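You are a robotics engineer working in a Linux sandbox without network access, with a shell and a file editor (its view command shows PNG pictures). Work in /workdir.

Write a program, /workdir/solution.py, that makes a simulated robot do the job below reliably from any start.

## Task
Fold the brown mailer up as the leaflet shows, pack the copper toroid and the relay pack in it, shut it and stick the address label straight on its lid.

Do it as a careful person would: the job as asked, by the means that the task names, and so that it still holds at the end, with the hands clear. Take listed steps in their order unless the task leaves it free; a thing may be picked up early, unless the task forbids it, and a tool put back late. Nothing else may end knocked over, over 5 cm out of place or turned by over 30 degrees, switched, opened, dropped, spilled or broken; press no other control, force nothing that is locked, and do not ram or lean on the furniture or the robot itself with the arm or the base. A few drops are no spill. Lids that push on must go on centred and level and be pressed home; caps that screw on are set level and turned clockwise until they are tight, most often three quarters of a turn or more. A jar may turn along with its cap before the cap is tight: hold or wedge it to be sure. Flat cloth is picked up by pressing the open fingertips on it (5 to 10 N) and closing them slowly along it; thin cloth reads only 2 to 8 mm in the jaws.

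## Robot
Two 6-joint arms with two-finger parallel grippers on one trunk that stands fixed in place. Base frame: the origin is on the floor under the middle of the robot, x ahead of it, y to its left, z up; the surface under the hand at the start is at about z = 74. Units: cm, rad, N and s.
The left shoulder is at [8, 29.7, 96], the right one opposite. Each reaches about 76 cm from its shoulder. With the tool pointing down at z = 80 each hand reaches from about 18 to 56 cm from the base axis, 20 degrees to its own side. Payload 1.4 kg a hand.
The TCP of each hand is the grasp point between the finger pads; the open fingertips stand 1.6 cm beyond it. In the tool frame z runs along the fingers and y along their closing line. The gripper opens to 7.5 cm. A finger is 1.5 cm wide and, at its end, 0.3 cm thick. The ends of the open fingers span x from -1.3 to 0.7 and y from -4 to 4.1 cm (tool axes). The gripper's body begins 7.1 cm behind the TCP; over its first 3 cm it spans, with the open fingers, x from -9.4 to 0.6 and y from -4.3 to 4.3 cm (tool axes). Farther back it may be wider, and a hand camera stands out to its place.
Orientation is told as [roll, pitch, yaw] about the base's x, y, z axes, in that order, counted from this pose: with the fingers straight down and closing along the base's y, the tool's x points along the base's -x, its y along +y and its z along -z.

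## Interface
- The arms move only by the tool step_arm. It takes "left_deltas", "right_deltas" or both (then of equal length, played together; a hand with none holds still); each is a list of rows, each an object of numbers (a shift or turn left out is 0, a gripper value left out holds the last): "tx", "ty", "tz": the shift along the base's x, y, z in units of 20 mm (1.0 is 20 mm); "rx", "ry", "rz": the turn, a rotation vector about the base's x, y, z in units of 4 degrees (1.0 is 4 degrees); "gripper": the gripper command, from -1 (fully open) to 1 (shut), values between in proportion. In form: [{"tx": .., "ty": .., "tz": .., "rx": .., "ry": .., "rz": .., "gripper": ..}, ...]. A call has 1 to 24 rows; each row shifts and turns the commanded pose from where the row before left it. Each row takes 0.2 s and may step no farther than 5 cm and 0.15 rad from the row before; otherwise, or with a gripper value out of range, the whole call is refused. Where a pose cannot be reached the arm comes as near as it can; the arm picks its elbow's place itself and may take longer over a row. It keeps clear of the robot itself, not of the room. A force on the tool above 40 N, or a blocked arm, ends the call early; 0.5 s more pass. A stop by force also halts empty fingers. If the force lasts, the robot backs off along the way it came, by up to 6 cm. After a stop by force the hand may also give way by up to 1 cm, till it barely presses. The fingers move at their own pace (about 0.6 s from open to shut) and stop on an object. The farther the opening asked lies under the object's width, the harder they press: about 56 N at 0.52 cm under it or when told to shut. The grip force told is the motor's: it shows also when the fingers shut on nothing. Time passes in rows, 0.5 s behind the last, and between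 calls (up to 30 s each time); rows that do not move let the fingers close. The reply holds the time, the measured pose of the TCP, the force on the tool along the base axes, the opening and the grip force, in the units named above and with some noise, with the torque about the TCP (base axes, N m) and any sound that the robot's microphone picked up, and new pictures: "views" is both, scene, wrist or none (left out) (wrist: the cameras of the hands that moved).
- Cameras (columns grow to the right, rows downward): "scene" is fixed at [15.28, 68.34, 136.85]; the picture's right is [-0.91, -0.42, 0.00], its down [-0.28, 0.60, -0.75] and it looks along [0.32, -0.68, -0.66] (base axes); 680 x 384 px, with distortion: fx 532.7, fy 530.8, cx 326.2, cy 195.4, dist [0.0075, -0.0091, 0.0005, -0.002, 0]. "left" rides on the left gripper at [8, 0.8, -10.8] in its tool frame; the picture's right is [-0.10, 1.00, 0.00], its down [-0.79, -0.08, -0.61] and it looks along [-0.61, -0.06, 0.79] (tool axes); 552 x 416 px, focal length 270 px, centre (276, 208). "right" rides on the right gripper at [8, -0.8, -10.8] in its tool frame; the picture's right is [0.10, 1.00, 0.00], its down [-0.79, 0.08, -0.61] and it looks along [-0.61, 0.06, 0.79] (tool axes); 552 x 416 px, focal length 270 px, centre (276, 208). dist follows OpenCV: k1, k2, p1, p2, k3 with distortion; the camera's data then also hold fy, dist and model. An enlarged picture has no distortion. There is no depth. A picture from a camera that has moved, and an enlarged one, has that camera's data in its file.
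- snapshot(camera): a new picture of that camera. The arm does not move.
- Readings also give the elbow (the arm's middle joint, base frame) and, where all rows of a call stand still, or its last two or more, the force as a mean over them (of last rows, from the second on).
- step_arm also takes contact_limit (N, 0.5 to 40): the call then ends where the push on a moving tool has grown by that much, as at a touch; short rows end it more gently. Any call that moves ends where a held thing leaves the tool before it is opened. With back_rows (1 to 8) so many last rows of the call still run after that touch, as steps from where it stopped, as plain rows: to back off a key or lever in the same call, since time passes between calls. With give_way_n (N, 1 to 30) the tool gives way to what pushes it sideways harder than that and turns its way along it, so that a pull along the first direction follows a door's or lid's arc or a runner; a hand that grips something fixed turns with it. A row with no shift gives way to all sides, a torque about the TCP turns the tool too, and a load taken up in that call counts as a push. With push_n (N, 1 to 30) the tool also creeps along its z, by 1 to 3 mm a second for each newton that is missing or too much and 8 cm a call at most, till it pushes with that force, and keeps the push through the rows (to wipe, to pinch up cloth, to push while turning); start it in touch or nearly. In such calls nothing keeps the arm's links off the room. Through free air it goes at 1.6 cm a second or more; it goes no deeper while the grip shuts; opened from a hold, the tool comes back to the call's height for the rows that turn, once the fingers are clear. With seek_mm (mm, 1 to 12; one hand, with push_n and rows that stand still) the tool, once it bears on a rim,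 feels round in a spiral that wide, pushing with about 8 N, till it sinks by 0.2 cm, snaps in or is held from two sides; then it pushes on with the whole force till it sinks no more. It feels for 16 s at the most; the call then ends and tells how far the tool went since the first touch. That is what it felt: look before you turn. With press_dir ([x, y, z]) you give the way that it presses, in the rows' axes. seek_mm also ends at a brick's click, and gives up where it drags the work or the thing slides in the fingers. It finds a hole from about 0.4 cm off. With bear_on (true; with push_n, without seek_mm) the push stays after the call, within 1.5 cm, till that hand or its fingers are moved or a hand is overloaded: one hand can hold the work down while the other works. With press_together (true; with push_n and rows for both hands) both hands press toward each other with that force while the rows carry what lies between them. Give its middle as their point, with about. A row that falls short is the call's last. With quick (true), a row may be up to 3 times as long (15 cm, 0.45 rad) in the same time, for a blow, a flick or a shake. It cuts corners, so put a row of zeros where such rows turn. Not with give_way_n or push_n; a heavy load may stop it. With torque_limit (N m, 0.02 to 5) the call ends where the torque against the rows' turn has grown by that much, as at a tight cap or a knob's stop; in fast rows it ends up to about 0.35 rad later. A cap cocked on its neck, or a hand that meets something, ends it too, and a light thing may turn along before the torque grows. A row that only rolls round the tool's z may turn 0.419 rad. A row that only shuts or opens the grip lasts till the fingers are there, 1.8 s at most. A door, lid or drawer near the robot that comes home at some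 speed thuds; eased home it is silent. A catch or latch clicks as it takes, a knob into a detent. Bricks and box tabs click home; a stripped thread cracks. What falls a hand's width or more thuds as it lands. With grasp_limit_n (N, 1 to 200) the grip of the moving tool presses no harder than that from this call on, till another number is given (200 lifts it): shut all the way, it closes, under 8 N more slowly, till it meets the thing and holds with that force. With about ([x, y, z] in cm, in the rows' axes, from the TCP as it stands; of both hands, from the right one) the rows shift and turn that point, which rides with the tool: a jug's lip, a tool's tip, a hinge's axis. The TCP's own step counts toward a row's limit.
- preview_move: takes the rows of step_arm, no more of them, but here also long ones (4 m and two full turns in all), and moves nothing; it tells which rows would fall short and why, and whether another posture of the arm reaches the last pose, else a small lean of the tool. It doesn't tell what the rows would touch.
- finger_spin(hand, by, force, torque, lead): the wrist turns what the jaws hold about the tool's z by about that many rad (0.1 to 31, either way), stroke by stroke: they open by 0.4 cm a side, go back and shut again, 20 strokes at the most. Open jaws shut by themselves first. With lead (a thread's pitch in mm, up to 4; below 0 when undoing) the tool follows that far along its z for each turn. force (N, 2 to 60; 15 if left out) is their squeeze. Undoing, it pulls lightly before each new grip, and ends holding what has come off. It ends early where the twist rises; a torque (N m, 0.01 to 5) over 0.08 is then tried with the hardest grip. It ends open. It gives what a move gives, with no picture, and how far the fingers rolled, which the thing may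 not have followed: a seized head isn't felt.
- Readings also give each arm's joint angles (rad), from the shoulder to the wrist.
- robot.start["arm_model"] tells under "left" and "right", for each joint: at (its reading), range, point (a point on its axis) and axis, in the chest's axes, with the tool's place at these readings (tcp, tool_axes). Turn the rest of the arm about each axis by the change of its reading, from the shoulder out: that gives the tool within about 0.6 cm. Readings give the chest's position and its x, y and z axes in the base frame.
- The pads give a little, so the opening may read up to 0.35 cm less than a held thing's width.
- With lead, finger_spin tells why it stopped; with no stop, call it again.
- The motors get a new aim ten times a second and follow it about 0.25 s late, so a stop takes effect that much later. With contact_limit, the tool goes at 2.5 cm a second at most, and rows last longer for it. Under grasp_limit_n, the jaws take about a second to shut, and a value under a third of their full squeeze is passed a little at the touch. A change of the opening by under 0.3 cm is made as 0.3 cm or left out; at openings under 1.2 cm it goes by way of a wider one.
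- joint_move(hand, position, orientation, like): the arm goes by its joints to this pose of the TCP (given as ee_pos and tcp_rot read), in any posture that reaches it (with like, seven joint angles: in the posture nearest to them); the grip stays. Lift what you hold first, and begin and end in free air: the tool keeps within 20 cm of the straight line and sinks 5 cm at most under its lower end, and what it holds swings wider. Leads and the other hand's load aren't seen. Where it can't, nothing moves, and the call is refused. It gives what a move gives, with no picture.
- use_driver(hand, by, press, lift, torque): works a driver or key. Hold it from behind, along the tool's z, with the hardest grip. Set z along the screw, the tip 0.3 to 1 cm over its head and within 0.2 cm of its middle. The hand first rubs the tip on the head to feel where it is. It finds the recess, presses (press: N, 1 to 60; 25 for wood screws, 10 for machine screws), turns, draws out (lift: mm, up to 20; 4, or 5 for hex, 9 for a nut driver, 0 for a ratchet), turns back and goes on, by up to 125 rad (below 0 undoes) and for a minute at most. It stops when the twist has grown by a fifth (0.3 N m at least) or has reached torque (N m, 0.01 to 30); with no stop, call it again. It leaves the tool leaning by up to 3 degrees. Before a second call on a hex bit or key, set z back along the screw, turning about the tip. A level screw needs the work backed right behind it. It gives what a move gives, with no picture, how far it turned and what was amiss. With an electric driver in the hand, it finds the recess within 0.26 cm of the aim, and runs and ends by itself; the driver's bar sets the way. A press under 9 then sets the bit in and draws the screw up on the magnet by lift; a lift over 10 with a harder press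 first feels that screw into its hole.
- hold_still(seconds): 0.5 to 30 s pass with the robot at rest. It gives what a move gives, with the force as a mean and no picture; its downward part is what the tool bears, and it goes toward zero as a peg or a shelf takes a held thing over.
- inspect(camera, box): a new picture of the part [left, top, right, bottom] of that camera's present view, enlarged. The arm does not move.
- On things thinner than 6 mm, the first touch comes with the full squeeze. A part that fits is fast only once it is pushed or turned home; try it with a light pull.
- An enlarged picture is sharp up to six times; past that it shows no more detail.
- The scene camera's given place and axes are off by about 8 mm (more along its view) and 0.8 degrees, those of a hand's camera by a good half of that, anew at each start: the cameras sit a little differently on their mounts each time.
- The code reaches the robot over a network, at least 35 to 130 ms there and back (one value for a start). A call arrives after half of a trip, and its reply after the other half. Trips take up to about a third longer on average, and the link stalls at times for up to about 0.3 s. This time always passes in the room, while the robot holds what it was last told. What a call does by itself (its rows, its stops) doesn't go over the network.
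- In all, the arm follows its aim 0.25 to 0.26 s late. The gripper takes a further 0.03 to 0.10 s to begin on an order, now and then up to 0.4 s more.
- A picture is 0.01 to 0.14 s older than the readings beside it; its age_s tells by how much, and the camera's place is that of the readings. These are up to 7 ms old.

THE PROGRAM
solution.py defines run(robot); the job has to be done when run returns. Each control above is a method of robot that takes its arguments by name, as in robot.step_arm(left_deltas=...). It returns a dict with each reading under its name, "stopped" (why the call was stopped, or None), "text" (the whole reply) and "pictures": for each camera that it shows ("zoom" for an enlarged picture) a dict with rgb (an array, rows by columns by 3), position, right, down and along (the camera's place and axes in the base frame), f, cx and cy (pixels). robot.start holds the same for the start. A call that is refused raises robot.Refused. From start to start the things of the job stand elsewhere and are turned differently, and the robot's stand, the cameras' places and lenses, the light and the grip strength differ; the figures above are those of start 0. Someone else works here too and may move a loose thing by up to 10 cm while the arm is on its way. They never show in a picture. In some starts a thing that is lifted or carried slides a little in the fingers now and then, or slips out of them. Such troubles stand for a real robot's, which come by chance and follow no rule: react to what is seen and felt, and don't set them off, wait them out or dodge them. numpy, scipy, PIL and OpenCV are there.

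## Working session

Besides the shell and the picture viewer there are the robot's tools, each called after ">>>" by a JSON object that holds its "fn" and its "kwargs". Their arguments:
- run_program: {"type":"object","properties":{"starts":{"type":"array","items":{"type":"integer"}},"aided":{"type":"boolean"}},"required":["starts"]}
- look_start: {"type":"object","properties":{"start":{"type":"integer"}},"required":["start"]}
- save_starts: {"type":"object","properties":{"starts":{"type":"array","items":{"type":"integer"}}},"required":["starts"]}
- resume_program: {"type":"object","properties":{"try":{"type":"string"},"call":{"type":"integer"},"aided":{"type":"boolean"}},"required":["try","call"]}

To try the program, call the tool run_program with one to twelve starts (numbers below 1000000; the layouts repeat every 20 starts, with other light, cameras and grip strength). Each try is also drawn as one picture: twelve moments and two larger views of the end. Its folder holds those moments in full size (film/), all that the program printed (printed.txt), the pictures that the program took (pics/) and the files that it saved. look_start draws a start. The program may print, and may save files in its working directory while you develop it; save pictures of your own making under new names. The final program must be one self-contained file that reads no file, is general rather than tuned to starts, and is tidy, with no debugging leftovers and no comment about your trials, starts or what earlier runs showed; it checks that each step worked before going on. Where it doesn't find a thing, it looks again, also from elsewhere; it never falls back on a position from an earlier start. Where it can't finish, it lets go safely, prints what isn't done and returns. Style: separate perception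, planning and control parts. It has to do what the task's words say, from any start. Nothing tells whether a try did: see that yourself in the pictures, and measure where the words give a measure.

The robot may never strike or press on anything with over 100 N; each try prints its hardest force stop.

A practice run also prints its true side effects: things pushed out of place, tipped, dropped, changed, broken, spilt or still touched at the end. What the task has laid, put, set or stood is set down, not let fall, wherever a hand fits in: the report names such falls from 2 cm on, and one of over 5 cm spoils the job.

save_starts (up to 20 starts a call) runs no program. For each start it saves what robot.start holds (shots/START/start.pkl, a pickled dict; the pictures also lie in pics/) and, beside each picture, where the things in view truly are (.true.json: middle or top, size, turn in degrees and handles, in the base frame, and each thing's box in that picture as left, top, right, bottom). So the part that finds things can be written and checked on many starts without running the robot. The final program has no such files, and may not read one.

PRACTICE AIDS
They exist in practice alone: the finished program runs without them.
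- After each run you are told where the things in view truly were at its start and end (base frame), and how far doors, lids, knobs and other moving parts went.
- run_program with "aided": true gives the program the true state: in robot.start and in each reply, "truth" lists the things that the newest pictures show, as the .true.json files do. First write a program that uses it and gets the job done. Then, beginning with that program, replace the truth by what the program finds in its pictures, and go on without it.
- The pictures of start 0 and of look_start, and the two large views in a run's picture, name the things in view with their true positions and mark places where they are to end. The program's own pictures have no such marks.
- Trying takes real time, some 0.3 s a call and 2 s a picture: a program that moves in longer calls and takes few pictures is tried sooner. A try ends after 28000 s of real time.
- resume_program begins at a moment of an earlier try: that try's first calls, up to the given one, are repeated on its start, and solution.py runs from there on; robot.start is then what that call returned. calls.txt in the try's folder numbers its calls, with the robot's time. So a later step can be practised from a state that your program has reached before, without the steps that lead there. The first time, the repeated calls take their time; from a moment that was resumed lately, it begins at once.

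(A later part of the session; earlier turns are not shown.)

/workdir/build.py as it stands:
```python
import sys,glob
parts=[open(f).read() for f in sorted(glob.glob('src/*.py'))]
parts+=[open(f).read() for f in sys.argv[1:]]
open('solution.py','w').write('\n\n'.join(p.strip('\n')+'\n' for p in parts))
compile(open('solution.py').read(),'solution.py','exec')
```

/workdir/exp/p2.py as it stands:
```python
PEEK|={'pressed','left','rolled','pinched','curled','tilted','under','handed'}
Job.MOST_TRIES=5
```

```bash
cd /workdir; cat src/36_pushes.py
```

```text
def _finger_surface():
    """Points over the finger on the tool's +y side, with the jaws shut."""
    points = []
    for back in np.r_[np.arange(0, 3, 0.25), np.arange(3, 7.3, 0.5)]:
        low, high, thickness = finger_section(back)
        points += [(x, y, TIP - back) for x in np.linspace(low, high, 3 + int(2 * (high - low))) for y in (0, thickness)]
    return np.array(points)


FINGER_SURFACE = _finger_surface()


def leaning(side, back, camera):
    """Tool axes with the wrist so many degrees toward the mailer's right and toward its front."""
    return aimed(Z + X * math.tan(rad(side)) - Y * math.tan(rad(back)), camera)


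class Stage:
    """A moment of a push: hinge angles (degrees), the fingertip's spot on the panel, the tool's axes, the force,
    how far the finger stays off the panel, and the opening."""

    def __init__(self, angles, spot, axes, force=0.0, off=0.0, width=0.0):
        self.angles, self.spot, self.axes, self.force, self.off, self.width = angles, vec(*spot), axes, force, off, width

    def toward(self, other, share):
        mix = lambda a, b: a + (b - a) * share
        return Stage({name: mix(angle, other.angles[name]) for name, angle in self.angles.items()},
                     mix(self.spot, other.spot), blend(pose(rotation=self.axes), pose(rotation=other.axes), share)[:3, :3],
                     mix(self.force, other.force), mix(self.off, other.off), mix(self.width, other.width))


class Push:
    """Turns panels by pushing on the outside of one of them with a finger, while the other hand holds the mailer."""

    GAIN, CORRECTIONS = 1.2, 2  # N for each cm that the finger trails, and how often that is made up at a stage

    def __init__(self, hand, panel, angles, stages, returns, holds, finger=0, touched=(), reach_in=4.5):
        """`returns` are the stages on the way back; `finger` picks one of the open fingers by its side of the tool;
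        `touched` are further panels that the fingers may touch; `holds` gives the other hand's choices for a frame."""
        self.hand, self.panel, self.rest, self.stages, self.returns = hand, panel, angles, stages, returns
        self.holds, self.finger, self.touched, self.hold, self.reach_in = holds, finger, [panel, *touched], None, reach_in

    def tip(self, stage):
        return vec(0, self.finger * stage.width / 2, TIP)

    def angles(self, stage):
        return {**self.rest, **{name: rad(angle) for name, angle in stage.angles.items()}}

    def normal(self, stage):
        return panel_poses(self.angles(stage))[self.panel][:3, 2]

    def step(self, stage, more=np.zeros(3)):
        """The step at which the finger lies against the panel, by its tip or by its face."""
        panel = panel_poses(self.angles(stage))[self.panel]
        tool = placed(stage.axes, apply(panel, vec(*stage.spot, 0)), self.tip(stage))
        sides = [self.finger] if stage.width else (-1, 1)
        surface = np.vstack([(FINGER_SURFACE + Y * stage.width / 2) * [1, side, 1] for side in sides])
        local = apply(inv(panel) @ tool, surface)
        through = np.where(inside_polygon(PANELS[self.panel][3], local), local[:, 2], -np.inf)
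        first = np.argmax(through)
        return Step(pose(-panel[:3, 2] * (through[first] + stage.off)) @ tool, stage.width,
                    panel[:3, :3] @ self.force(stage) + more, surface[first])

    def force(self, stage):
        """The finger's force, in the axes of the flat blank."""
        return stage.force * Z

    def between(self, a, b, stride=0.9):
        """The stages after a up to b, one for each row."""
        stages = (a, a.toward(b, 0.5), b)
        tools = [self.step(stage).target for stage in stages]
        tips = [apply(tool, self.tip(stage)) for tool, stage in zip(tools, stages)]
        count = math.ceil(max(np.linalg.norm(np.diff(tips, axis=0), axis=1).sum() / stride, gap(tools[0], tools[2])[1] / 0.07, 1))
        return [a.toward(b, (i + 1) / count) for i in range(count)]

    def drawn_back(self, stage, share=1.0):
        return self.step(stage).target @ pose(-Z * self.reach_in * share)

    def fits(self, room, frame, _):
        """Whether both hands have room with the mailer in this frame; chooses the holding hand's pose."""
        stages = self.stages[:1] + [a.toward(b, share) for a, b in zip(self.stages, self.stages[1:]) for share in (0.5, 1)]
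        stroke = [self.step(stage) for stage in stages]
        ends = [Step(self.drawn_back(stage), stage.width) for stage in (self.stages[0], self.returns[-1])]
        if not room.allows(self.hand, [step.within(frame) for step in stroke + ends], None):
            return False
        states = [self.angles(stage) for stage in stages]
        others = [name for name in PANEL_NAMES if name not in self.touched]
        for state, step in zip(states, stroke):
            postures = room.postures(self.hand, frame @ step.target, step.width)
            if (card_gap(postures, standing_card(frame, [state], self.touched), slice(None)) < 0.2
                    or card_gap(postures, standing_card(frame, [state], others), slice(FINGER_BALLS, None)) < 0.3):
                return False
        if self.holds is None:
            return True
        self.hold = choose_hold(room, OTHER[self.hand], frame, self.holds(frame), stroke + ends,
                                states + [self.angles(self.returns[-1])])
        return self.hold is not None


class Swing(Push):
    """Turns a panel that is gripped by its faces; the stages give the tool's axes in the flat blank."""

    def step(self, stage, more=np.zeros(3)):
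        panel = panel_poses(self.angles(stage))[self.panel]
        return Step(panel @ placed(stage.axes, vec(*stage.spot, CARD / 2), (0, 0, TIP)), stage.width, more)


def pressing(hand, points):
    return lambda frame: presses(hand, points, frame)


def among(holds):
    return lambda _: holds


def card_gap(postures, card, balls):
    """Least distance from some of a hand's balls to these points of card."""
    return (cKDTree(card).query(postures.centres[balls])[0] - postures.radii[balls]).min() if len(card) else np.inf


def back_wall_pushes(angles, end):
    """The ways to lift the back wall over by the side edge of the tuck."""
    start = deg(angles["back"])
    for lean, back in ((48, 20), (48, 35), (48, 45)):
        for hand, s in SIDES.items():
            stage = lambda wall, force, off=0.0: Stage(
                {"back": wall, "lid": 9 * force, "tuck": 2 * force}, (5.6 * s, 21),
                leaning(s * lean, np.interp(wall, [20, 80], [back, 0]), -Y), force, off)
            stages = [stage(start, 0, np.interp(start, [7, 14], [0, 1.5]))]
            stages += [stage(wall, 0.9) for wall in np.linspace(start + 12, end, math.ceil((end - start) / 30))]
            anchors = [(-u * s, -2.5) for u in (12, 13.5, 16.5)] + [(-7 * s, -2), (-7.8 * s, -3)] * (end < 90)
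            yield Push(hand, "tuck", angles, stages, [stage(0.56 * end, 0, 0.8)], pressing(OTHER[hand], anchors))


class BaseTilt:
    """Starts the crease of the flat back wall: one hand presses that wall down, the other tilts the base up by the front wall
    and then goes under the tuck."""

    LEAST_SET = rad(15)

    def __init__(self, grip, tilt, end):
        self.hand, self.grip, self.tilt, self.end = grip.hand, grip, tilt, end
        self.hold = self.push = None

    def fits(self, room, frame, angles):
        holder, tilts = OTHER[self.hand], np.linspace(0, self.tilt, 4)
        stroke = [Step(self.grip.approach, self.grip.width)] + self.grip.lifting(tilts)
        if not room.allows(self.hand, [step.within(frame) for step in stroke], None):
            return False
        states = [{**angles, "front": rad(89), "tilt": tilt, "back": tilt} for tilt in rad(tilts)]
        spots = [(u * SIDES[holder], 6.3) for u in (6.5, 10.5)]
        self.hold = choose_hold(room, holder, frame, presses(holder, spots, frame), stroke, states)
        if self.hold is None:
            return False
        raised_wall = {**angles, "back": self.LEAST_SET}
        self.push = fitting(room, frame, (push for push in back_wall_pushes(raised_wall, self.end) if push.hand == self.hand), raised_wall)
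        return self.push is not None


def base_tilts(angles):
    grips = [FrontGrip(hand, angles, *grip) for grip in ((4.4, 38), (3.4, 48, 3.3), (2.6, 57, 3.7)) for hand in HANDS]
    return [BaseTilt(grip, tilt, end) for end in (132, 100) for tilt in (56, 50) for grip in grips]


def front_wall_raisings(hands, angles):
    """The ways to fold the front wall over, and before that to raise it if it is too flat to get behind."""
    return [Together(front_folds()) if angles["front"] > rad(15) else Together(front_folds(), pinches(hands))]


def back_wall_uprightings(angles):
    """The ways to hold the back wall against its ears' stop, so that it stays nearly upright."""
    for push in back_wall_pushes(angles, 97):
        push.returns[0].angles["back"] = 84
        yield push


def wall_creases(angles):
    """The ways to press the raised back wall as far over as it goes, so that it will stay upright."""
    for lean, back, u in ((52, -14, 0), (58, -14, 0), (52, -20, 2)):
        for hand, s in SIDES.items():
            stage = lambda wall, force, off=0.0: Stage({"back": wall, "lid": 3 * force}, (u * s, 13.2),
                                                       leaning(s * lean, np.interp(wall, [75, 105, 145], [back, 0, 8]), -Y), force, off)
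            stages = [stage(deg(angles["back"]), 0, 1.5), stage(105, 0.6), stage(130, 1.2), stage(143, 3.5)]
            yield Push(hand, "lid", angles, stages, [stage(110, 0), stage(84, 0, 1)],
                       pressing(OTHER[hand], [(-u * s, -2.5) for u in (12, 13.5, 16.5)]), touched=["tuck"])


def back_ear_pushes(side, angles, end=152):
    """The ways to sweep an ear of the back wall round until it nearly lies on that wall."""
    name, s = side + " back ear", SIDES[side]
    start = deg(angles[name])
    for lean, back, turn in ((55, 46, 100), (53, 40, 90)):
        axes = leaning(s * lean, back, s * heading(rad(-s * turn)))
        stage = lambda ear, force, off=0.0: Stage({name: ear, "back": np.interp(ear, [60, 150], [91, 72])},
                                                  (11.6 * s, HALF_WIDTH + np.interp(ear, [0, 156], [2.4, 1.9])), axes, force, off)
        stages = [stage(start, 0, 1.6)] + [stage(ear, np.interp(ear, [30, 90], [2.2, 1.5]))
                                           for ear in np.linspace(start + 25, end, math.ceil((end - start) / 32))]
        yield Push(side, name, {**angles, "front": rad(89)}, stages, [stage(120, 0), stage(88, 0, 0.7)],
                   among(front_grips(OTHER[side], angles)))


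def front_ear_swings(side, angles):
    """The ways to grip an ear of the front wall from above and turn it round."""
    name, s = side + " front ear", SIDES[side]
    for end, slant, start in ((160, 0, 20), (156, 8, 24), (160, 0, 32)):
        axes = aimed(-Y - s * X * math.tan(rad(slant)), -s * X)
        stage = lambda ear, width=0: Stage({name: ear}, (11.5 * s, -7.1), axes, 0, 0, width)
        start = max(start, deg(angles[name]))
        yield Swing(side, name, angles, [stage(start, 5), stage(start), stage(90), stage(end)], [stage(94), stage(94, 2.5)],
                    pressing(OTHER[side], [(-u * s, v) for u, v in ((5, 0), (12, 0), (13.5, -2.5))]), touched=["front"])


def roll_pushes(side, angles):
    """The ways to raise a side wall and curl its strip over the ears, ending with a finger on either side of it."""
    s = SIDES[side]
    names = [side + part for part in (" outer", " top", " inner")]
    for back in (31, 36, 25):
        def stage(wall, top, inner, reach, lean, force, width=0.0):
            return Stage(dict(zip(names, (wall, top, inner))), (s * (15.11 + reach), np.interp(wall, [15, 70], [-2.5, 0])),
                         leaning(s * lean, np.interp(wall, [20, 90], [5, back]), -Y), force, 0, width)
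        stages = [stage(5, 4, 3, 4.4, 52, 0), stage(15, 12, 6, 4.2, 48, 0.7), stage(40, 22, 10, 3.6, 32, 0.7),
                  stage(65, 22, 10, 3.6, 15, 0.7), stage(88, 24, 10, 3.6, 5, 0.8), stage(92, 48, 12, 3.6, 0, 1.6, 3.0),
                  stage(91, 76, 12, 3.8, 0, 1.6, 5.8), stage(90, 96, 20, 4.0, 0, 1.6, 5.2),
                  stage(90, 96, 48, 4.2, 0, 1.6, 3.8), stage(90, 90, 70, 4.2, 0, 1.6, 2.4)]
        yield Push(side, names[2], {**angles, "front": rad(89)}, stages, stages[-1:], among(front_grips(OTHER[side], angles)), s,
                   names[:2] + [side + " front ear", side + " back ear"])


def rolls(sides, angles):
    return (push for side in sides for push in roll_pushes(side, angles))


def across(side, slant):
    """Tool axes for gripping a panel by its faces, with the wrist toward the blank's back and so far to one side."""
    return aimed(Y * math.cos(rad(slant)) + SIDES[side] * X * math.sin(rad(slant)), SIDES[side] * X - Y)


def tuck_grips(hand, angles, then):
    """Holds on the flat tuck's side edge, which take the lid from some hinge angles to others."""
    flats = [placed(across(hand, slant), vec(5.6 * SIDES[hand], 20.8, CARD / 2), (0, 0, TIP)) for slant in (79, 85)]
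    return [Grip(panel_poses(then)["tuck"] @ flat, ("tuck",), panel_poses(angles)["tuck"] @ flat, 1, 3.4) for flat in flats]


def leaned(angles, lean):
    """The hinge angles once the lid has been taken to a slope in degrees, with the back wall giving its share."""
    wall = angles["back"] + 0.35 * (rad(lean) - slope(angles, "lid"))
    return {**angles, "back": wall, "lid": rad(lean) - wall}


def swing(hand, name, angles, spot, axes, course, holds):
    """Grips a panel and takes it through a course of slopes for the lid and angles for itself; the last is its rest."""
    def stage(state, width=0):
        lid = leaned(angles, state[0])
        return Stage({"back": deg(lid["back"]), "lid": deg(lid["lid"]), name: state[1]}, spot, axes, 0, 0, width)
    return Swing(hand, name, angles, [stage(course[0], 5.5)] + [stage(state) for state in course[:-1]],
                 [stage(course[-1]), stage(course[-1], 2.5)], among(holds), touched=["lid", "tuck", hand + " wing"])


def wing_swings(side, angles):
    """The ways to crease a wing while the other hand holds the lid upright, with the tuck bent out of the way."""
    name, held = side + " wing", {**angles, "tuck": angles["tuck"] - rad(11)}
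    for end in (152, 148, 143):
        course = [(88, angle) for angle in (deg(angles[name]), 75, end, 92)]
        for slant in (35, 32):
            yield swing(side, name, held, (11.7 * SIDES[side], 15.3), across(side, slant), course,
                        tuck_grips(OTHER[side], angles, leaned(held, 88)))


def tuck_swings(angles):
    """The ways to crease the tuck, while the other hand tilts the mailer back to bring the turn within the wrist's range."""
    for tilt in (20, 24, 28, 32):
        for slant in (60, 50, 72):
            for hand, s in SIDES.items():
                stage = lambda tuck, share, width=0: Stage({"tilt": tilt * share, "lid": -4 * share, "tuck": tuck}, (5.7 * s, 21.1),
                                                           across(hand, slant), 0, 0, width)
                start, grips = deg(angles["tuck"]), [FrontGrip(OTHER[hand], angles, 2.6, low, 3.7, 3.2) for low in (59, 55)]
                yield Swing(hand, "tuck", angles, [stage(start, 0, 5), stage(start, 0), stage(max(start, 45), 0.7), stage(109, 1)],
                            [stage(75, 0.5), stage(60, 0), stage(60, 0, 2)], among(grips),
                            touched=["lid", hand + " wing"], reach_in=3.6)


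def lid_presses(hand, frame, spot, force):
    """Ways to press on the level lid."""
    return presses(hand, [spot], frame, HEIGHT + CARD, force, ("lid", "tuck", "left wing", "right wing"))


def lid_press(room, frame, spot, force, hands=HANDS):
    """The first hand and hold with room for pressing on a spot of the lid, or None."""
    return next(((hand, hold) for hand in hands for hold in lid_presses(hand, frame, spot, force)
                 if room.allows(hand, [Step(hold.tool, 0, hold.force).within(frame)], None)), None)


class FrontStop:
    """A finger before the front wall, for the mailer to lean on."""

    width, touched = 0.0, ("front",)

    def __init__(self, axes, along):
        self.tool = placed(axes, vec(along, -HALF_WIDTH, 3.2), tip_corner(axes, Y))
        self.force, self.approach = Y * 0.01, pose(vec(0, -2, 2)) @ self.tool

    def taking(self):
        return [Step(pose(vec(0, -y, z)) @ self.tool) for y, z in ((2, 1), (1.8, 0), (1.2, 0), (0.6, 0), (0, 0))]

    def loosening(self):
        return []

    def leaving(self):
        return [Step(pose(vec(0, -y, 0)) @ self.tool @ pose(-back * Z)) for y, back in ((0.5, 0), (1, 1), (1, 3), (1, 5), (1, 7))]


class Shutting:
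    """Shuts the lid with one open hand: its front finger bends the tuck in, the other closes on the lid behind it,
    the wedge so held is led in behind the front wall, and the rear finger presses the lid down. The other hand keeps
    the mailer from sliding while the lid is steep."""

    REACH, WIDE = 3.6, 5.6  # of the fingertips beyond the tuck's crease, and their opening at first

    def __init__(self, hand, angles, side, first):
        """The wrist leans to the side throughout, and at first by so many degrees to the front."""
        self.hand, self.rest, self.hold = hand, angles, None
        self.upright = aimed(Z + SIDES[hand] * X * math.tan(rad(side)), SIDES[hand] * X)
        start, bent = vec(deg(angles["lid"]), deg(angles["tuck"]), first), vec(10, 100, -20)
        wedge = lambda lid, tuck: (lid + tuck / 2 - 90, 2 * self.REACH * math.cos(rad(tuck / 2)))
        mixes = lambda a, b, count: np.linspace(a, b, count + 1)[1:]
        self.approach = raised(self.step("tuck", start[:2], first, self.WIDE).target, 2.5)
        self.bending = [Step(raised(self.approach, -down), self.WIDE) for down in (1, 1.8, 2.4)]
        self.bending += [self.step("tuck", row[:2], row[2], self.WIDE, row[3]) for row in mixes([*start, 0.8], [*bent, 2.5], 7)]
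        self.bending += [self.step("tuck", row[:2], *row[2:], 2.5) for row in mixes([*bent, self.WIDE], [18, 102, *wedge(18, 102)], 4)]
        self.leaning = [self.step("lid", state, *wedge(*state), 2.5, np.interp(state[0], [20, 50], [2.5, 1.3]))
                        for state in mixes([18, 102], [46, 108], 8)]
        self.leading = [self.step("lid", state, *wedge(*state), 3, 0.7) for state in ((49, 113), (52, 117), (55, 117), (58, 115))]
        self.leading += [self.step("lid", (lid, 90), 26, 3.8, 3.5) for lid in mixes(58, 72, 4)]
        self.pressing = [self.step("lid", (lid, 90), lean, width, 4) for lid, lean, width in mixes([72, 26, 3.8], [77, 0, 4.4], 5)]
        self.pressing += [self.step("lid", (lid, 90), 0, width, force) for lid, width, force in (
            (78, 5.4, 5), (79, 6.4, 5), (83, 6.4, 6), (87, 6.4, 8), (90, 6.4, 10), (90, 6.4, 13), (90, 6.4, 13))]

    def state(self, lid, tuck):
        return {**self.rest, "lid": rad(lid), "tuck": rad(tuck)}

    def step(self, panel, state, lean, width, down=0.0, forward=0.0):
        """The step with a fingertip on the tuck or the lid, at these angles of the two; the wrist leans to the front."""
        way, axes = 1 if panel == "tuck" else -1, rot(X * rad(lean)) @ self.upright
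        spot = vec(SIDES[self.hand], PANELS["tuck"][1][1] + way * self.REACH, 0)
        tip = vec(0.6, -way * np.sign(self.upright[1, 1]) * width / 2, TIP)
        return Step(placed(axes, apply(panel_poses(self.state(*state))[panel], spot), tip), width, -Z * down - Y * forward, tip)

    def fits(self, room, frame, _):
        held = [Step(self.approach, self.WIDE)] + self.bending[::3] + self.leaning[::-4]
        if not room.allows(self.hand, [step.within(frame) for step in held + self.leading[::-3] + self.pressing[::2]], None):
            return False
        s = -SIDES[self.hand]
        stops = [FrontStop(leaning(s * side, front, s * X), s * along) for along in (1, 2.5) for side in (48, 56) for front in (14, 24)]
        self.hold = choose_hold(room, OTHER[self.hand], frame, stops, held, [self.rest, self.state(46, 106)])
        return self.hold is not None


def shuttings(angles):
    return (Shutting(hand, angles, side, first) for first in (-8, 4) for side in (30, 40) for hand in HANDS)
```

```bash
cd /workdir; python3 build.py exp/live.py exp/p2.py; cat exp/live.py; python3 su.py 135
```

```text
import pickle,time,os,traceback
np.set_printoptions(precision=2,suppress=True,linewidth=200)
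AL=lambda n:n.replace(' wall top',' top').replace(' lid wing',' wing').replace(' wall','').replace(' flap','')
AB=lambda n:''.join(w[0] for w in n.replace('wing','g').split()) if ' ' in n else n
FR=lambda f:None if f is None else np.r_[f[:2,3],deg(yaw_of(f))].round(1)
T0=time.time()
import builtins
def print(*a,**k):
    with open("out.txt","a") as f: builtins.print(*a,file=f)
class Spy:
    def __init__(s,robot,n=0): s.r=robot; s.n=n; s.start=robot.start; s.Refused=robot.Refused; s.truth={}; s.fresh={}; s.t=0; s.eat(robot.start)
    def eat(s,r):
        s.fresh.update({t['name'].replace('brown mailer ',''):t for t in (r.get('truth') or [])}); s.truth.update(s.fresh); s.t=r.get('time',s.t)
    def __getattr__(s,name):
        def f(**k):
            s.n+=1; r=getattr(s.r,name)(**k)
            if name not in('snapshot','inspect'): s.fresh={}
            s.eat(r)
            if 'left_ee_pos' in r and name!='snapshot':
                open('log.txt','a').write('%d %.1f %s '%(s.n,r['time'],''.join(h[0]+str(len(k[h+'_deltas'])) for h in HANDS if h+'_deltas' in k) or name)+' | '.join('%s w%.2f f%s'%(r[h+'_ee_pos'],r[h+'_grip_width'],r[h+'_wrist_force']) for h in HANDS)+'\n')
            for l in r['text'].split('\n'):
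                if name not in('inspect','snapshot') and l.strip() and not l.startswith(('time','left_','right_','chest','truth','picture','stops so far','left joints','right joints')): print('   [%d] %s'%(s.n,l[:110]))
            return r
        return f
def overlay(belief,p,name,polys=()):
    im=cv2.cvtColor(p.rgb,cv2.COLOR_RGB2BGR).copy(); poses=Model(belief.box,belief.angles).poses
    for c in [apply(t,c[3]) for t,c in zip(poses,PANELS.values())]+list(polys):
        cv2.polylines(im,[np.clip(p.project(c)*16,-1e5,1e5).astype('i4')],True,(0,255,0),1,cv2.LINE_AA,4)
    cv2.imwrite(name+'.jpg',im)
def compare(w,tag):
    fr=w.rig.robot.fresh; T={AL(n):t['now'] for n,t in fr.items() if 'now' in t}; m=fr.get('brown mailer'); A=w.belief.angles; b=FR(w.belief.box)
    s='  %s[%d] box %s'%(tag,w.rig.robot.n,b)
    if m: s+=' err %s%s'%(np.r_[b[:2]-m['centre'][:2],(b[2]-m['yaw']+180)%360-180].round(1),' TILT %s'%m['tilt'] if m['tilt'] else '')
    if T: s+=' '+' '.join('%s=%d/%d%s'%(AB(n),T[n],deg(A[n]),'!!'*int(abs(T[n]-deg(A[n]))>5)) for n in HINGES if n in T and (abs(T[n]-deg(A[n]))>2.5 or (tag=='obs' and abs(T[n])>3 and n not in w.locked)))
    else: s+=' '+' '.join('%s=%d'%(AB(n),deg(A[n])) for n in HINGES if tag=='obs' and abs(A[n])>.05 and n not in w.locked)
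    print(s,flush=True)
def keep(w,pics,before,tag,**more):
    n=w.rig.robot.n
    pickle.dump(dict(pics=[{k:v for k,v in p.__dict__.items() if k not in('smooth','warmth','colours')} for p in pics],mean=before.mean,cov=before.cov,truth=dict(w.rig.robot.fresh),**more),open('k%03d_%s.pkl'%(n,tag),'wb'))
    for p in pics: overlay(w.belief,p,'s%03d_%s_%s'%(n,tag,p.source))
def hook(cls,name):
    def deco(f):
        old=getattr(cls,name); setattr(cls,name,lambda s,*a,**k:f(old,s,*a,**k))
    return deco
PICS=[]; PEEK=set()
@hook(Rig,'picture')
def _(old,s,*a):
    p=old(s,*a); PICS.append(p); return p
@hook(Watcher,'look')
def _(old,s,*hands):
    PICS.clear(); b=s.belief.copy()
    try: old(s,*hands)
    finally: compare(s,'look'); keep(s,PICS,b,'look')
@hook(Watcher,'observe')
def _(old,s,hinges=()):
    PICS.clear(); b=s.belief.copy(); old(s,hinges); compare(s,'obs'); keep(s,PICS,b,'obs',hinges=hinges,locked=set(s.locked))
@hook(Watcher,'survey')
def _(old,s):
    PICS.clear()
    try: old(s)
    finally: keep(s,PICS,s.belief,'survey')
    compare(s,'survey'); print('   edge',s.table.edge,'side',s.table.side,'label',FR(s.label),[(i.name,FR(f)) for i,f in s.places.items()])
@hook(Watcher,'sight_item')
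def _(old,s,item,hand):
    PICS.clear(); r=old(s,item,hand); t=s.rig.robot.fresh.get(item.name,{}); print('  item',item.name,r,FR(s.places[item]),t.get('centre'),t.get('yaw')); keep(s,PICS,s.belief,'item'); return r
@hook(Watcher,'contents')
def _(old,s):
    PICS.clear(); r=old(s); fr=s.rig.robot.fresh; print('  contents',[i.name for i in r],[(apply(inv(s.belief.box),fr[i.name]['centre']),fr[i.name]['tilt']) for i in ITEMS if i.name in fr]); keep(s,PICS,s.belief,'contents'); return r
@hook(Watcher,'sight_label')
def _(old,s,hand,frame,*a,**k):
    PICS.clear(); r=old(s,hand,frame,*a,**k); t=s.rig.robot.fresh.get('address label',{})
    print('  label',hand,None if r is None else np.r_[r[:3,3],deg(yaw_of(r))],t.get('centre'),t.get('yaw'),t.get('tilt')); keep(s,PICS,s.belief,'label',frame=frame)
    for p in PICS: overlay(s.belief,p,'s%03d_label_%s'%(s.rig.robot.n,p.source),[apply(frame if r is None else r,LABEL_HALF*np.array([[1,1,0],[1,-1,0],[-1,-1,0],[-1,1,0]]))])
    return r
def snap(w,tag):
    p=w.close_up('scene',apply(w.belief.box,np.array([(u,v,z) for u in(-16,16) for v in(-9,12) for z in(0,12)])))
    if p is not None: cv2.imwrite('s%03d_%s.jpg'%(w.rig.robot.n,tag.replace(' ','_')),p.rgb[...,::-1])
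    return ' '.join('%s=%d'%(AB(AL(n)),t['now']) for n,t in w.rig.robot.fresh.items() if 'now' in t and abs(t['now'])>3 and AL(n) not in w.locked)
BOTH=set()
def note(s,tag,hand,**v):
    if tag in BOTH:
        PICS.clear(); ps=[s.rig.picture(h) for h in HANDS]; keep(s.watcher,ps,s.belief,tag,hand=hand)
    a=s.arms[hand]; B=inv(s.belief.box); r=s.rig.reply
    print('     %s[%d] %s tip %s w %.2f f %s'%(tag,s.rig.robot.n,hand[0],apply(B@a.tool,FINGERTIP).round(1),a.opening,r[hand+'_wrist_force']),' '.join('%s %s'%(k,np.round(x,1)) for k,x in v.items()),snap(s.watcher,tag) if tag in PEEK else '',flush=True)
Bench.note=note
@hook(Bench,'back_off')
def _(old,s):
    print('     trouble:',snap(s.watcher,'trouble'),[l.name for l in traceback.extract_tb(__import__('sys').exc_info()[2])][1:]); old(s)
@hook(Job,'move')
def _(old,s,goal):
    print('  move',FR(s.belief.box),'->',FR(goal)); old(s,goal)
def save(job,name):
    rig,w=job.rig,job.watcher
    pickle.dump(dict(n=rig.robot.n,start={k:v for k,v in rig.robot.start.items()},mean=job.belief.mean,cov=job.belief.cov,reply={k:v for k,v in rig.reply.items() if k!='pictures'},
      arms={h:{k:v for k,v in a.__dict__.items() if k not in('belief','kinematics')} for h,a in rig.arms.items()},table=w.table.__dict__,places={i.name:f for i,f in w.places.items()},label=w.label,locked=w.locked,
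      job={k:v for k,v in job.__dict__.items() if k not in('rig','belief','room','watcher','bench','handling','peel','laying','layout')},layout=job.layout and job.layout.__dict__),open(name,'wb'))
def restore(robot,path):
    st=pickle.load(open(path,'rb')); spy=Spy(robot,st['n']); spy.start=st['start']; job=Job(spy); w=job.watcher
    job.belief.mean,job.belief.cov=st['mean'],st['cov']; job.rig.reply=st['reply']; job.__dict__.update(st['job'])
    if st.get('layout'): job.layout=Layout.__new__(Layout); job.layout.__dict__.update(st['layout'])
    for h,a in job.rig.arms.items(): a.__dict__.update(st['arms'][h])
    tb=Table.__new__(Table); tb.__dict__.update(st['table']); tb.__dict__.setdefault('side',min(-58,st['label'][1,3]-24)); job.room.things['table']=tb; w.note_label(st['label']); w.locked=st['locked']
    for i in ITEMS:
        if i.name in st['places']: w.note_item(i,st['places'][i.name])
    return job
STOP=[]; CAP=[2400]
@hook(Job,'next_task')
def _(old,s):
    t=old(s); save(s,'cp%03d.pkl'%s.rig.robot.n); print('TASK',t and t[0],'call',s.rig.robot.n,'t %.0f'%s.rig.robot.t,'real %.0f cpu %.0f'%(time.time()-T0,time.process_time()),flush=True)
    return None if t and (t[0] in STOP or time.time()-T0>CAP[0]) else t
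real_run=run
FROM=[None]
def run(robot):
    try:
        if robot.start['time']>1: resume(robot,*FROM)
        else: real_run(Spy(robot))
    except Exception: print('CRASH',traceback.format_exc()[-1500:])
def resume(robot,tr,n,retry=True):
    job=restore(robot,'/workdir/runs/%s/cp%03d.pkl'%(tr,n))
    try: job.work(); print('DONE')
    except Trouble as t: print('Not done:',t); job.bench.back_off()
    job.rig.travel(**{h:rest_pose(h) for h in HANDS})
== 120 t430 real664 cpu176 | calibr@21 | cleari@47 | cleari@71 | cleari@90 | front@94 mv 13 | front@127 23 | front@144 79 | back@157 <<there is no room for the hands>> | back@164 <<there is no room for the hands>> | back@171 <<there is no room for the hands>> | back@178 <<there is no room for the hands>> | back@185 <<there is no room for the hands>> | back@192 <<there is no room for the hands>> | back@199 <<there is no room for the hands>> | back@206 <<there is no room for the hands>> | back@213 <<there is no room for the hands>> | back@220 <<back: it did not work out in several tries>>
== 121 t1373 real1887 cpu285 | calibr@20 | cleari@44 | cleari@64 | front@68 mv mv | front@122 | front@141 13 | front@158 22 | front@176 78 | back@189 mv | back@239 | rbe@260 90 | lbe@281 84 | lfe@305 89 | rfe@322 87 | back@342 | rroll@358 | rroll@391 | relay@423 | conten@450 | copper@456 <<the copper toroid slipped from the fingers>> | conten@477 | copper@483 | conten@514 | rg@520 87 | lg@542 90 | tuck@564 55 | lid@585 mv <<something is in the hand's way>> 8 | lid@648 mv <<no room to slide the mailer>> 8 | lid@655 mv <<no room to slide the mailer>> 8 | lid@662 mv <<no room to slide the mailer>> 8 | lg@669 <<there is no room for the hands>> 78 | lg@676 <<there is no room for the hands>> 78 | lid@683 mv <<no room to slide the mailer>> 8 | lid@690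 <<lid: it did not work out in several tries>>
== 123 t1126 real1483 cpu143 | calibr@16 | cleari@42 | cleari@67 | front@71 mv | front@104 5 | front@121 17 | front@141 79 | back@154 | back@193 mv | rbe@227 90 | lbe@251 89 | lfe@270 89 | rfe@289 87 | back@307 | rroll@326 | rroll@360 | relay@392 | conten@419 | copper@425 | conten@449 | rg@455 87 | lg@475 91 | tuck@500 58 | lid@520 <<something is in the hand's way>> 28 | lid@563 mv <<no room to slide the mailer>> 28 | lid@570 mv <<no room to slide the mailer>> 28 | lid@577 mv <<no room to slide the mailer>> 28 | lid@584 mv <<no room to slide the mailer>> 28 | lid@591 <<lid: it did not work out in several tries>>
== 124 t1735 real2257 cpu404 | calibr@19 | cleari@47 | cleari@71 | front@75 mv <<a move fell short>> | front@107 mv 10 | front@138 <<a move fell short>> 11 | front@156 20 | front@172 79 | back@185 mv mv <<a move fell short>> | back@214 mv <<a move fell short>> | back@243 | back@281 mv | rbe@314 mv mv mv mv mv mv mv mv mv mv <<there is no room for the hands>> | rbe@457 90 | lbe@479 86 | lfe@498 88 | rfe@519 89 | back@538 | rroll@560 <<the right wall's tab did not click>> | rroll@596 | rroll@630 <<the left wall's tab did not click>> | rroll@663 | relay@695 | conten@722 | copper@728 | conten@756 | rg@762 mv 88 | lg@795 89 | tuck@815 56 | lid@836 mv <<no room to slide the mailer>> | lid@843 mv <<no room to slide the mailer>> | lid@850 mv <<no room to slide the mailer>> | lid@857 mv <<no room to slide the mailer>> | lg@864 <<there is no room for the hands>> 72 | lg@871 <<there is no room for the hands>> 72 | lg@878 <<there is no room for the hands>> 72 | lg@885 mv <<no room to slide the mailer>> 72 | lg@892 <<left wing: it did not work out in several tries>>
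== 125 t1148 real1530 cpu145 | calibr@20 | cleari@42 | cleari@62 | front@66 | front@85 8 | front@100 18 | front@118 77 | back@131 mv | back@180 mv | rbe@212 91 | lbe@235 86 | lfe@255 89 | rfe@272 87 | back@291 | rroll@309 | rroll@340 | relay@372 | conten@391 | copper@397 | conten@423 | rg@429 88 | lg@449 91 | tuck@471 59 | lid@491 91 | label@518 <<the mailer is not where it was>> | label@554 <<a place is out of reach>> | label@561 <<a place is out of reach>> | label@568 <<a place is out of reach>> | label@575 <<a place is out of reach>> | label@582 <<label: it did not work out in several tries>>
== 126 t1497 real1970 cpu285 | calibr@16 | cleari@38 | cleari@64 | cleari@82 | front@86 3 | front@104 5 | front@123 14 | front@143 mv 14 23 | front@176 79 | back@189 mv | back@243 mv | rbe@275 92 | lbe@298 89 | lfe@322 87 | rfe@339 87 | back@360 | rroll@377 | rroll@407 | relay@438 | conten@473 | copper@479 | conten@503 | rg@509 mv 87 | lg@542 90 | tuck@564 57 | lid@586 mv mv <<something is in the hand's way>> 73 | lid@645 91 | label@654 <<the label is not on the lid>> | label@700 <<out of the right arm's reach>> | label@711 <<out of the right arm's reach>> | label@722 <<out of the right arm's reach>> | label@733 <<out of the right arm's reach>> | label@744 <<label: it did not work out in several tries>>
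== 127 t1124 real1417 cpu165 | calibr@18 | cleari@42 | cleari@57 | cleari@78 | front@82 mv mv | front@129 3 | front@148 16 | front@166 22 | front@183 <[185] stopped in row 8 (right hand): the arm was blocked; the commanded pos> <<a hand was stopped>> 21 | front@194 79 | back@207 mv | back@261 | rbe@282 88 | lbe@305 88 | lfe@326 88 | rfe@346 88 | back@366 | rroll@385 <<the right wall's tab did not click>> | rroll@421 <<the right wall's tab did not click>> | back@456 | rroll@472 <<the right wall's tab did not click>> | rroll@508 | rroll@542 | relay@576 <<no room to move the relay pack>> | conten@585 | relay@591 <<there is no room for the hands>> | relay@598 <<there is no room for the hands>> | relay@605 <<there is no room for the hands>> | relay@612 <<there is no room for the hands>> | relay@619 <<relay pack: it did not work out in several tries>>
== 131 t1264 real1759 cpu307 | calibr@21 | cleari@49 | cleari@69 | cleari@90 | front@94 mv mv | front@138 <<a move fell short>> | front@157 mv 3 | front@186 14 | front@205 <[212] stopped in row 2 (right hand): the force on the tool passed its limit> <<a move fell short>> 16 | front@221 81 | back@234 | back@274 | rbe@298 mv -7 87 | lbe@338 88 | lfe@362 87 | rfe@381 87 | back@401 | rroll@418 | rroll@450 | relay@483 | conten@506 | copper@512 | conten@536 | rg@542 88 | lg@562 89 | tuck@583 57 | lid@605 mv <<no room to slide the mailer>> | lid@612 mv <<no room to slide the mailer>> | lid@619 mv <<no room to slide the mailer>> | lid@626 mv <<no room to slide the mailer>> | lid@633 mv <<no room to slide the mailer>> | lg@640 mv <<no room to slide the mailer>> 72 | lg@647 mv <<no room to slide the mailer>> 72 | lg@654 mv <<no room to slide the mailer>> 72 | lg@661 mv <<no room to slide the mailer>> 72 | lg@668 <<left wing: it did not work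 out in several tries>>
== 133 t1523 real1853 cpu190 | calibr@26 | cleari@52 | cleari@76 | cleari@98 | front@102 mv | front@133 5 | front@151 17 | front@171 80 | back@184 | back@223 | rbe@244 90 | lbe@268 86 | lfe@291 88 | rfe@312 88 | back@333 | rroll@351 <<the left wall's tab did not click>> | rroll@384 | rroll@417 mv | relay@463 | conten@489 | copper@495 | conten@522 | rg@528 mv 89 | lg@563 90 | tuck@585 60 | lid@607 91 | label@648 <<the fingers did not get the label>> | label@682 <<the mailer is not where it was>> | label@714 <<the fingers did not get the label>> | label@728 <<there is no room for the hands>> | label@748 <<there is no room for the hands>> | label@757 <<label: it did not work out in several tries>>
== 135 t1079 real1352 cpu137 | calibr@18 | cleari@44 | cleari@61 | cleari@81 | front@85 8 | front@100 18 | front@120 80 | back@133 | back@169 mv | rbe@205 89 | lbe@230 88 | lfe@251 88 | rfe@268 88 | back@286 | rroll@301 | rroll@331 | relay@363 | conten@384 | copper@390 | conten@413 | rg@419 87 | lg@438 91 | tuck@456 57 | lid@475 mv <<something is in the hand's way>> 8 | lid@537 mv <<no room to slide the mailer>> 8 | lid@544 mv <<no room to slide the mailer>> 8 | lid@551 mv <<no room to slide the mailer>> 8 | lid@558 mv <<no room to slide the mailer>> 8 | lid@565 <<lid: it did not work out in several tries>>
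== 137 t1137 real1574 cpu199 | calibr@18 | cleari@46 <<the fingers missed the relay pack>> | cleari@63 | cleari@93 | front@97 mv | front@130 <[137] stopped in row 9 (left hand): the force on the tool passed its limit > <<a hand was stopped>> 5 | front@145 14 | front@165 24 | front@185 79 | back@198 | back@240 mv | rbe@278 89 | lbe@307 89 | lfe@332 87 | rfe@353 88 | back@374 | rroll@394 | rroll@428 | relay@462 | conten@490 | copper@496 | conten@524 | rg@530 mv <<a move fell short>> <<the mailer was not found again>> 42/80 | rg@589 mv <<no room to slide the mailer>> 42/80 | rg@596 mv <<no room to slide the mailer>> 43/80 | lg@603 mv <<no room to slide the mailer>> 0/72 | lg@610 mv <<no room to slide the mailer>> 0/72 | lg@617 mv <<no room to slide the mailer>> 0/72 | lg@624 mv <<no room to slide the mailer>> 0/72 | lg@631 mv <<no room to slide the mailer>> 0/72 | label@638 mv <<no room to slide the mailer>> | label@652 mv <<no room to slide the mailer>> | label@661 mv <<no room to slide the mailer>> | lg@670 <<left wing: it did not work out in several tries>>
== 154 t1560 real2004 cpu194 | calibr@16 | cleari@42 | cleari@65 | front@69 | front@88 14 | front@107 23 | front@126 80 | back@139 | back@177 | rbe@199 55 | rbe@229 85 | lbe@251 88 | lfe@273 87 | rfe@292 88 | back@310 mv | back@340 | rroll@359 | rroll@390 | relay@422 | conten@442 | copper@448 | conten@474 | rg@480 87 | lg@499 84 | tuck@519 mv 59 | lid@554 <<the lid did not go down>> 7 | lid@607 mv <<the lid did not go down>> | lid@677 mv 9 <<the lid did not go down>> 14 | lid@739 mv 12 <<the lid did not go down>> 16 | lid@802 mv 14 <[849] stopped in row 2 (right hand): the arm was blocked; the commanded pos> <<a hand was stopped>> 18 | lid@863 <<lid: it did not work out in several tries>>
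```

```bash
cd /workdir; cat src/40_control.py
```

```text
# ---------------------------------------------------------------- control

JOINT_FRICTION = rad([0.42, 0.45, 0.5, 0.88, 1.0, 0.9])  # how far each joint trails its command without a load
LOAD_FRICTION = vec(0.15, 0.16, 0.165, 0.06, 0.1, 0.1)  # the share of its load that adds to that
SAG = 0.04  # the share of the arm's weight that the motors leave uncarried
JOINT_DELAY = vec(0, 0, 0, 0.9, 0.9, 0.8)  # rows by which the wrist follows later than the arm


class Arm:
    """One arm: turns true tool poses into commands, with its errors and friction allowed for."""

    def __init__(self, start, hand, belief):
        self.hand, self.belief = hand, belief
        self.kinematics = Kinematics(start, hand)
        self.drive, self.trim, self.lead = np.zeros((3, 6))
        self.width, self.lost = OPEN, False
        self.read(start)
        self.command = self.reading
        self.aim = self.q
        self.mount = inv(self.reading) @ Picture(start["pictures"][hand], hand).read

    def read(self, reply):
        self.reading = read_pose(reply, self.hand)
        self.q = self.kinematics.solve(self.reading, self.kinematics.angles(reply))[0]
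        self.opening = reply[self.hand + "_grip_width"]

    def forget_command(self):
        self.command, self.aim = self.reading, self.q

    def basis(self, q):
        return error_basis(self.kinematics, q, self.drive)

    def true_pose(self, q):
        return twisted(self.kinematics.chain(q)[0], self.belief.arm_error(self.hand, self.basis(q)))

    @property
    def tool(self):
        return self.true_pose(self.q)

    @property
    def goal(self):
        return self.true_pose(self.aim)

    def shortfalls(self):
        """By how much each joint's error keeps the two fingertips from their aims."""
        tool, points, axes = self.kinematics.chain(self.q)
        tips = apply(tool, [[0, s * self.width / 2, TIP] for s in (-1, 1)])
        return np.hstack([np.cross(axes, tip - points) for tip in tips]) * (self.aim - self.q)[:, None] / math.sqrt(2)

    @property
    def miss(self):
        return np.linalg.norm(self.shortfalls().sum(0))

    def weight(self, q):
        """By how much the arm's own weight would bend its joints."""
        return -100 * gravity_torques(*self.kinematics.chain(q)) / self.kinematics.STIFFNESS

    def joints_for(self, target, seed):
        """Joint readings at which the tool is truly at the target, and the miss in cm."""
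        q = seed
        for _ in range(2):
            error = self.belief.arm_error(self.hand, self.basis(q))
            q, miss = self.kinematics.solve(twisted(target, -error), q)
        return q, miss

    def correct(self):
        """Sets the leads so that the joints that are most to blame take out part of the last move's error."""
        error, shares = self.aim - self.q, self.shortfalls()
        off = shares @ unit(shares.sum(0)) > max(0.04, self.miss / 4)
        onward = np.clip(self.trim + 0.6 * error, -rad(1), rad(1))
        backward = -0.3 * np.sign(error) * (JOINT_FRICTION + LOAD_FRICTION * np.abs(self.weight(self.aim)))
        self.trim = np.where(off, np.where(error * self.drive > 0, onward, backward), self.trim)
        self.drive = np.where(off, np.sign(error), self.drive)

    def course(self, path):
        """The joint angles from the present aim through a list of steps."""
        angles = [self.aim]
        for step in path:
            q, miss = self.joints_for(step.target, angles[-1])
            if miss > 0.3:
                raise Trouble(f"out of the {self.hand} arm's reach")
            angles.append(q)
        return angles

    def rows(self, path, angles):
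        """The commands for a list of steps and their course, and one more in which the wrist comes to rest."""
        moves = np.diff(angles + angles[-1:] * 2, axis=0)
        ahead = JOINT_DELAY * (moves[:-1] + moves[1:]) / 2
        ahead[0] += JOINT_DELAY * moves[0] / 2
        rows = []
        for step, q, extra in zip(path + path[-1:], angles[1:] + angles[-1:], ahead):
            self.width = self.width if step.width is None else step.width
            rows.append(self.row(q, step.force, step.at, extra))
        return rows

    def row(self, q, force=None, at=None, ahead=0.0):
        """The next command on the way to these joint angles, while pushing with a force."""
        lead = np.zeros(6) if force is None else self.kinematics.lead(q, force, at)
        drive = np.clip(self.drive + (q - self.aim + 0.2 * (lead - self.lead)) / rad(0.05), -1, 1)
        self.trim = np.where(drive * self.drive > 0, self.trim, 0) * np.exp(-np.abs(q - self.aim) / rad(15))
        self.drive, self.aim, self.lead = drive, q, lead
        weight = self.weight(q)
        friction = JOINT_FRICTION + LOAD_FRICTION * np.abs(weight + lead)
        q = q + 0.92 * drive * friction + SAG * weight + self.trim + lead + ahead
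        target = self.kinematics.chain(np.clip(q, *(self.kinematics.limits + [0.004, -0.004]).T))[0]
        distance, angle = gap(self.command, target)
        target = blend(self.command, target, min(1.0, 4.9 / max(distance, 1e-9), 0.148 / max(angle, 1e-9)))
        shift = (target[:3, 3] - self.command[:3, 3]) / 2
        turn = deg(rotvec(target[:3, :3] @ self.command[:3, :3].T)) / 4
        self.command = target
        row = dict(zip(("tx", "ty", "tz", "rx", "ry", "rz"), map(float, np.r_[shift, turn])))
        row["gripper"] = float(np.clip(1 - 2 * self.width / OPEN, -1, 1))
        return row


class Rig:
    """The robot: both arms and the cameras."""

    def __init__(self, robot):
        self.robot, self.belief = robot, Belief()
        self.arms = {hand: Arm(robot.start, hand, self.belief) for hand in HANDS}
        self.room = Room({hand: arm.kinematics for hand, arm in self.arms.items()}, self.belief)
        self.reply, self.clicks = robot.start, 0

    def send(self, rows, **options):
        """One call; returns the number of rows that were played."""
        self.reply = self.robot.step_arm(**{hand + "_deltas": r for hand, r in rows.items()}, **options)
        for arm in self.arms.values():
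            arm.read(self.reply)
        self.clicks += "click" in str(self.reply.get("heard"))
        stop = self.reply["stopped"]
        for hand in rows if stop else ():
            self.arms[hand].forget_command()
        if "out of reach" in self.reply["text"]:
            for hand in rows:
                self.arms[hand].lost = True
            self.room.caution = min(self.room.caution + 0.4, 1.6)
            raise Trouble("a move fell short")
        if not stop:
            return len(next(iter(rows.values())))
        if "left the tool" not in stop:
            raise Trouble("a hand was stopped")
        row = re.search(r"row (\d+)", stop)
        return int(row[1]) if row else 1

    def play(self, paths, **options):
        """Plays lists of steps, one for each hand, together."""
        first, count = 0, max(map(len, paths.values()))
        while first < count:
            part = range(first, min(first + 23, count))
            steps = {hand: [path[min(i, len(path) - 1)] for i in part] for hand, path in paths.items()}
            courses = {hand: self.arms[hand].course(path) for hand, path in steps.items()}
            played = self.send({hand: self.arms[hand].rows(steps[hand], courses[hand]) for hand in paths}, **options)
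            first += min(played, len(part)) if not self.reply["stopped"] else max(1, min(played, len(part)) - 1)

    def grip(self, hand, width, limit=200):
        """Moves only the fingers, with a limit to their force, and waits for them."""
        self.arms[hand].width = width
        self.send({hand: [{"gripper": 1 - 2 * width / OPEN}] * 2}, grasp_limit_n=limit)

    def reset_command(self, hand):
        """In free air: has the robot take the hand's present pose for its command."""
        self.reply = self.robot.joint_move(hand=hand, position=self.reply[hand + "_ee_pos"], orientation=self.reply[hand + "_tcp_rot"],
                                           like=self.reply[hand + "_joint angles"])
        self.arms[hand].forget_command()
        self.arms[hand].read(self.reply)
        self.arms[hand].lost = False

    def line(self, start, end, speed=2.5, **step):
        distance, angle = gap(start, end)
        count = max(1, math.ceil(max(distance / speed, angle / min(0.1, speed * 0.06))))
        return [Step(blend(start, end, (i + 1) / count), **step) for i in range(count)]

    def go(self, speed=2.5, width=None, force=None, rest=0, **targets):
        """Straight moves of one or both hands."""
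        self.play({hand: self.line(self.arms[hand].goal, target, speed, width=width, force=force)
                   + [Step(target, width, force)] * rest for hand, target in targets.items()})

    def rise(self, hand, height):
        now = {other: self.room.postures(other, arm.goal).q for other, arm in self.arms.items()}
        stages = sweep(self.room, [now, {**now, hand: lifted(self.room, hand, self.arms[hand].goal, height)}], 3.5, 0.11)
        self.play({hand: [Step(stage[hand]) for stage in stages]})

    def travel(self, widths=None, **targets):
        """Takes one or both hands through free air to these poses; the fingers move on the way."""
        widths = widths or {}
        for hand in targets:
            if self.arms[hand].lost:
                self.reset_command(hand)
        card = apply(self.belief.box, mailer_points(self.belief.angles))
        jaws = {hand: (arm.width, widths.get(hand, arm.width)) for hand, arm in self.arms.items()}
        if any(self.room.postures(hand, tool).margin < 0 for hand, tool in targets.items()):
            raise Trouble("a place is out of reach")
        stages, clear = plan_route(self.room, {hand: arm.goal for hand, arm in self.arms.items()}, targets, jaws, card)
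        self.play({hand: [Step(stage[hand], jaws[hand][int(row >= clear)]) for row, stage in enumerate(stages)]
                   for hand in HANDS if hand in targets or hand in widths})

    def settle(self, *hands, within=0.12, tries=4):
        """In free air: corrects the hands until their fingertips are where they were sent."""
        for _ in range(tries):
            arms = [self.arms[hand] for hand in hands if self.arms[hand].miss > within]
            if not arms:
                break
            for arm in arms:
                arm.correct()
            self.send({arm.hand: [arm.row(arm.aim) for _ in range(2)] for arm in arms})

    def wrap_picture(self, data, source):
        picture = Picture(data, source)
        joints = [arm.kinematics.chain(arm.q)[1] for hand, arm in self.arms.items() if hand != source]
        picture.sleeves = np.vstack([np.linspace(points[i], points[i + 1], 12) for points in joints for i in (1, 2)])
        if source != "scene":
            arm = self.arms[source]
            picture.tool, picture.basis, picture.mount = arm.reading, arm.basis(arm.q), arm.mount
            picture.opening = arm.opening
        self.belief.place_camera(picture)
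        return picture

    def picture(self, source, box=None):
        if box is None:
            return self.wrap_picture(self.robot.snapshot(camera=source)["pictures"][source], source)
        reply = self.robot.inspect(camera=source, box=[int(v) for v in box])
        return self.wrap_picture(reply["pictures"]["zoom"], source)
```

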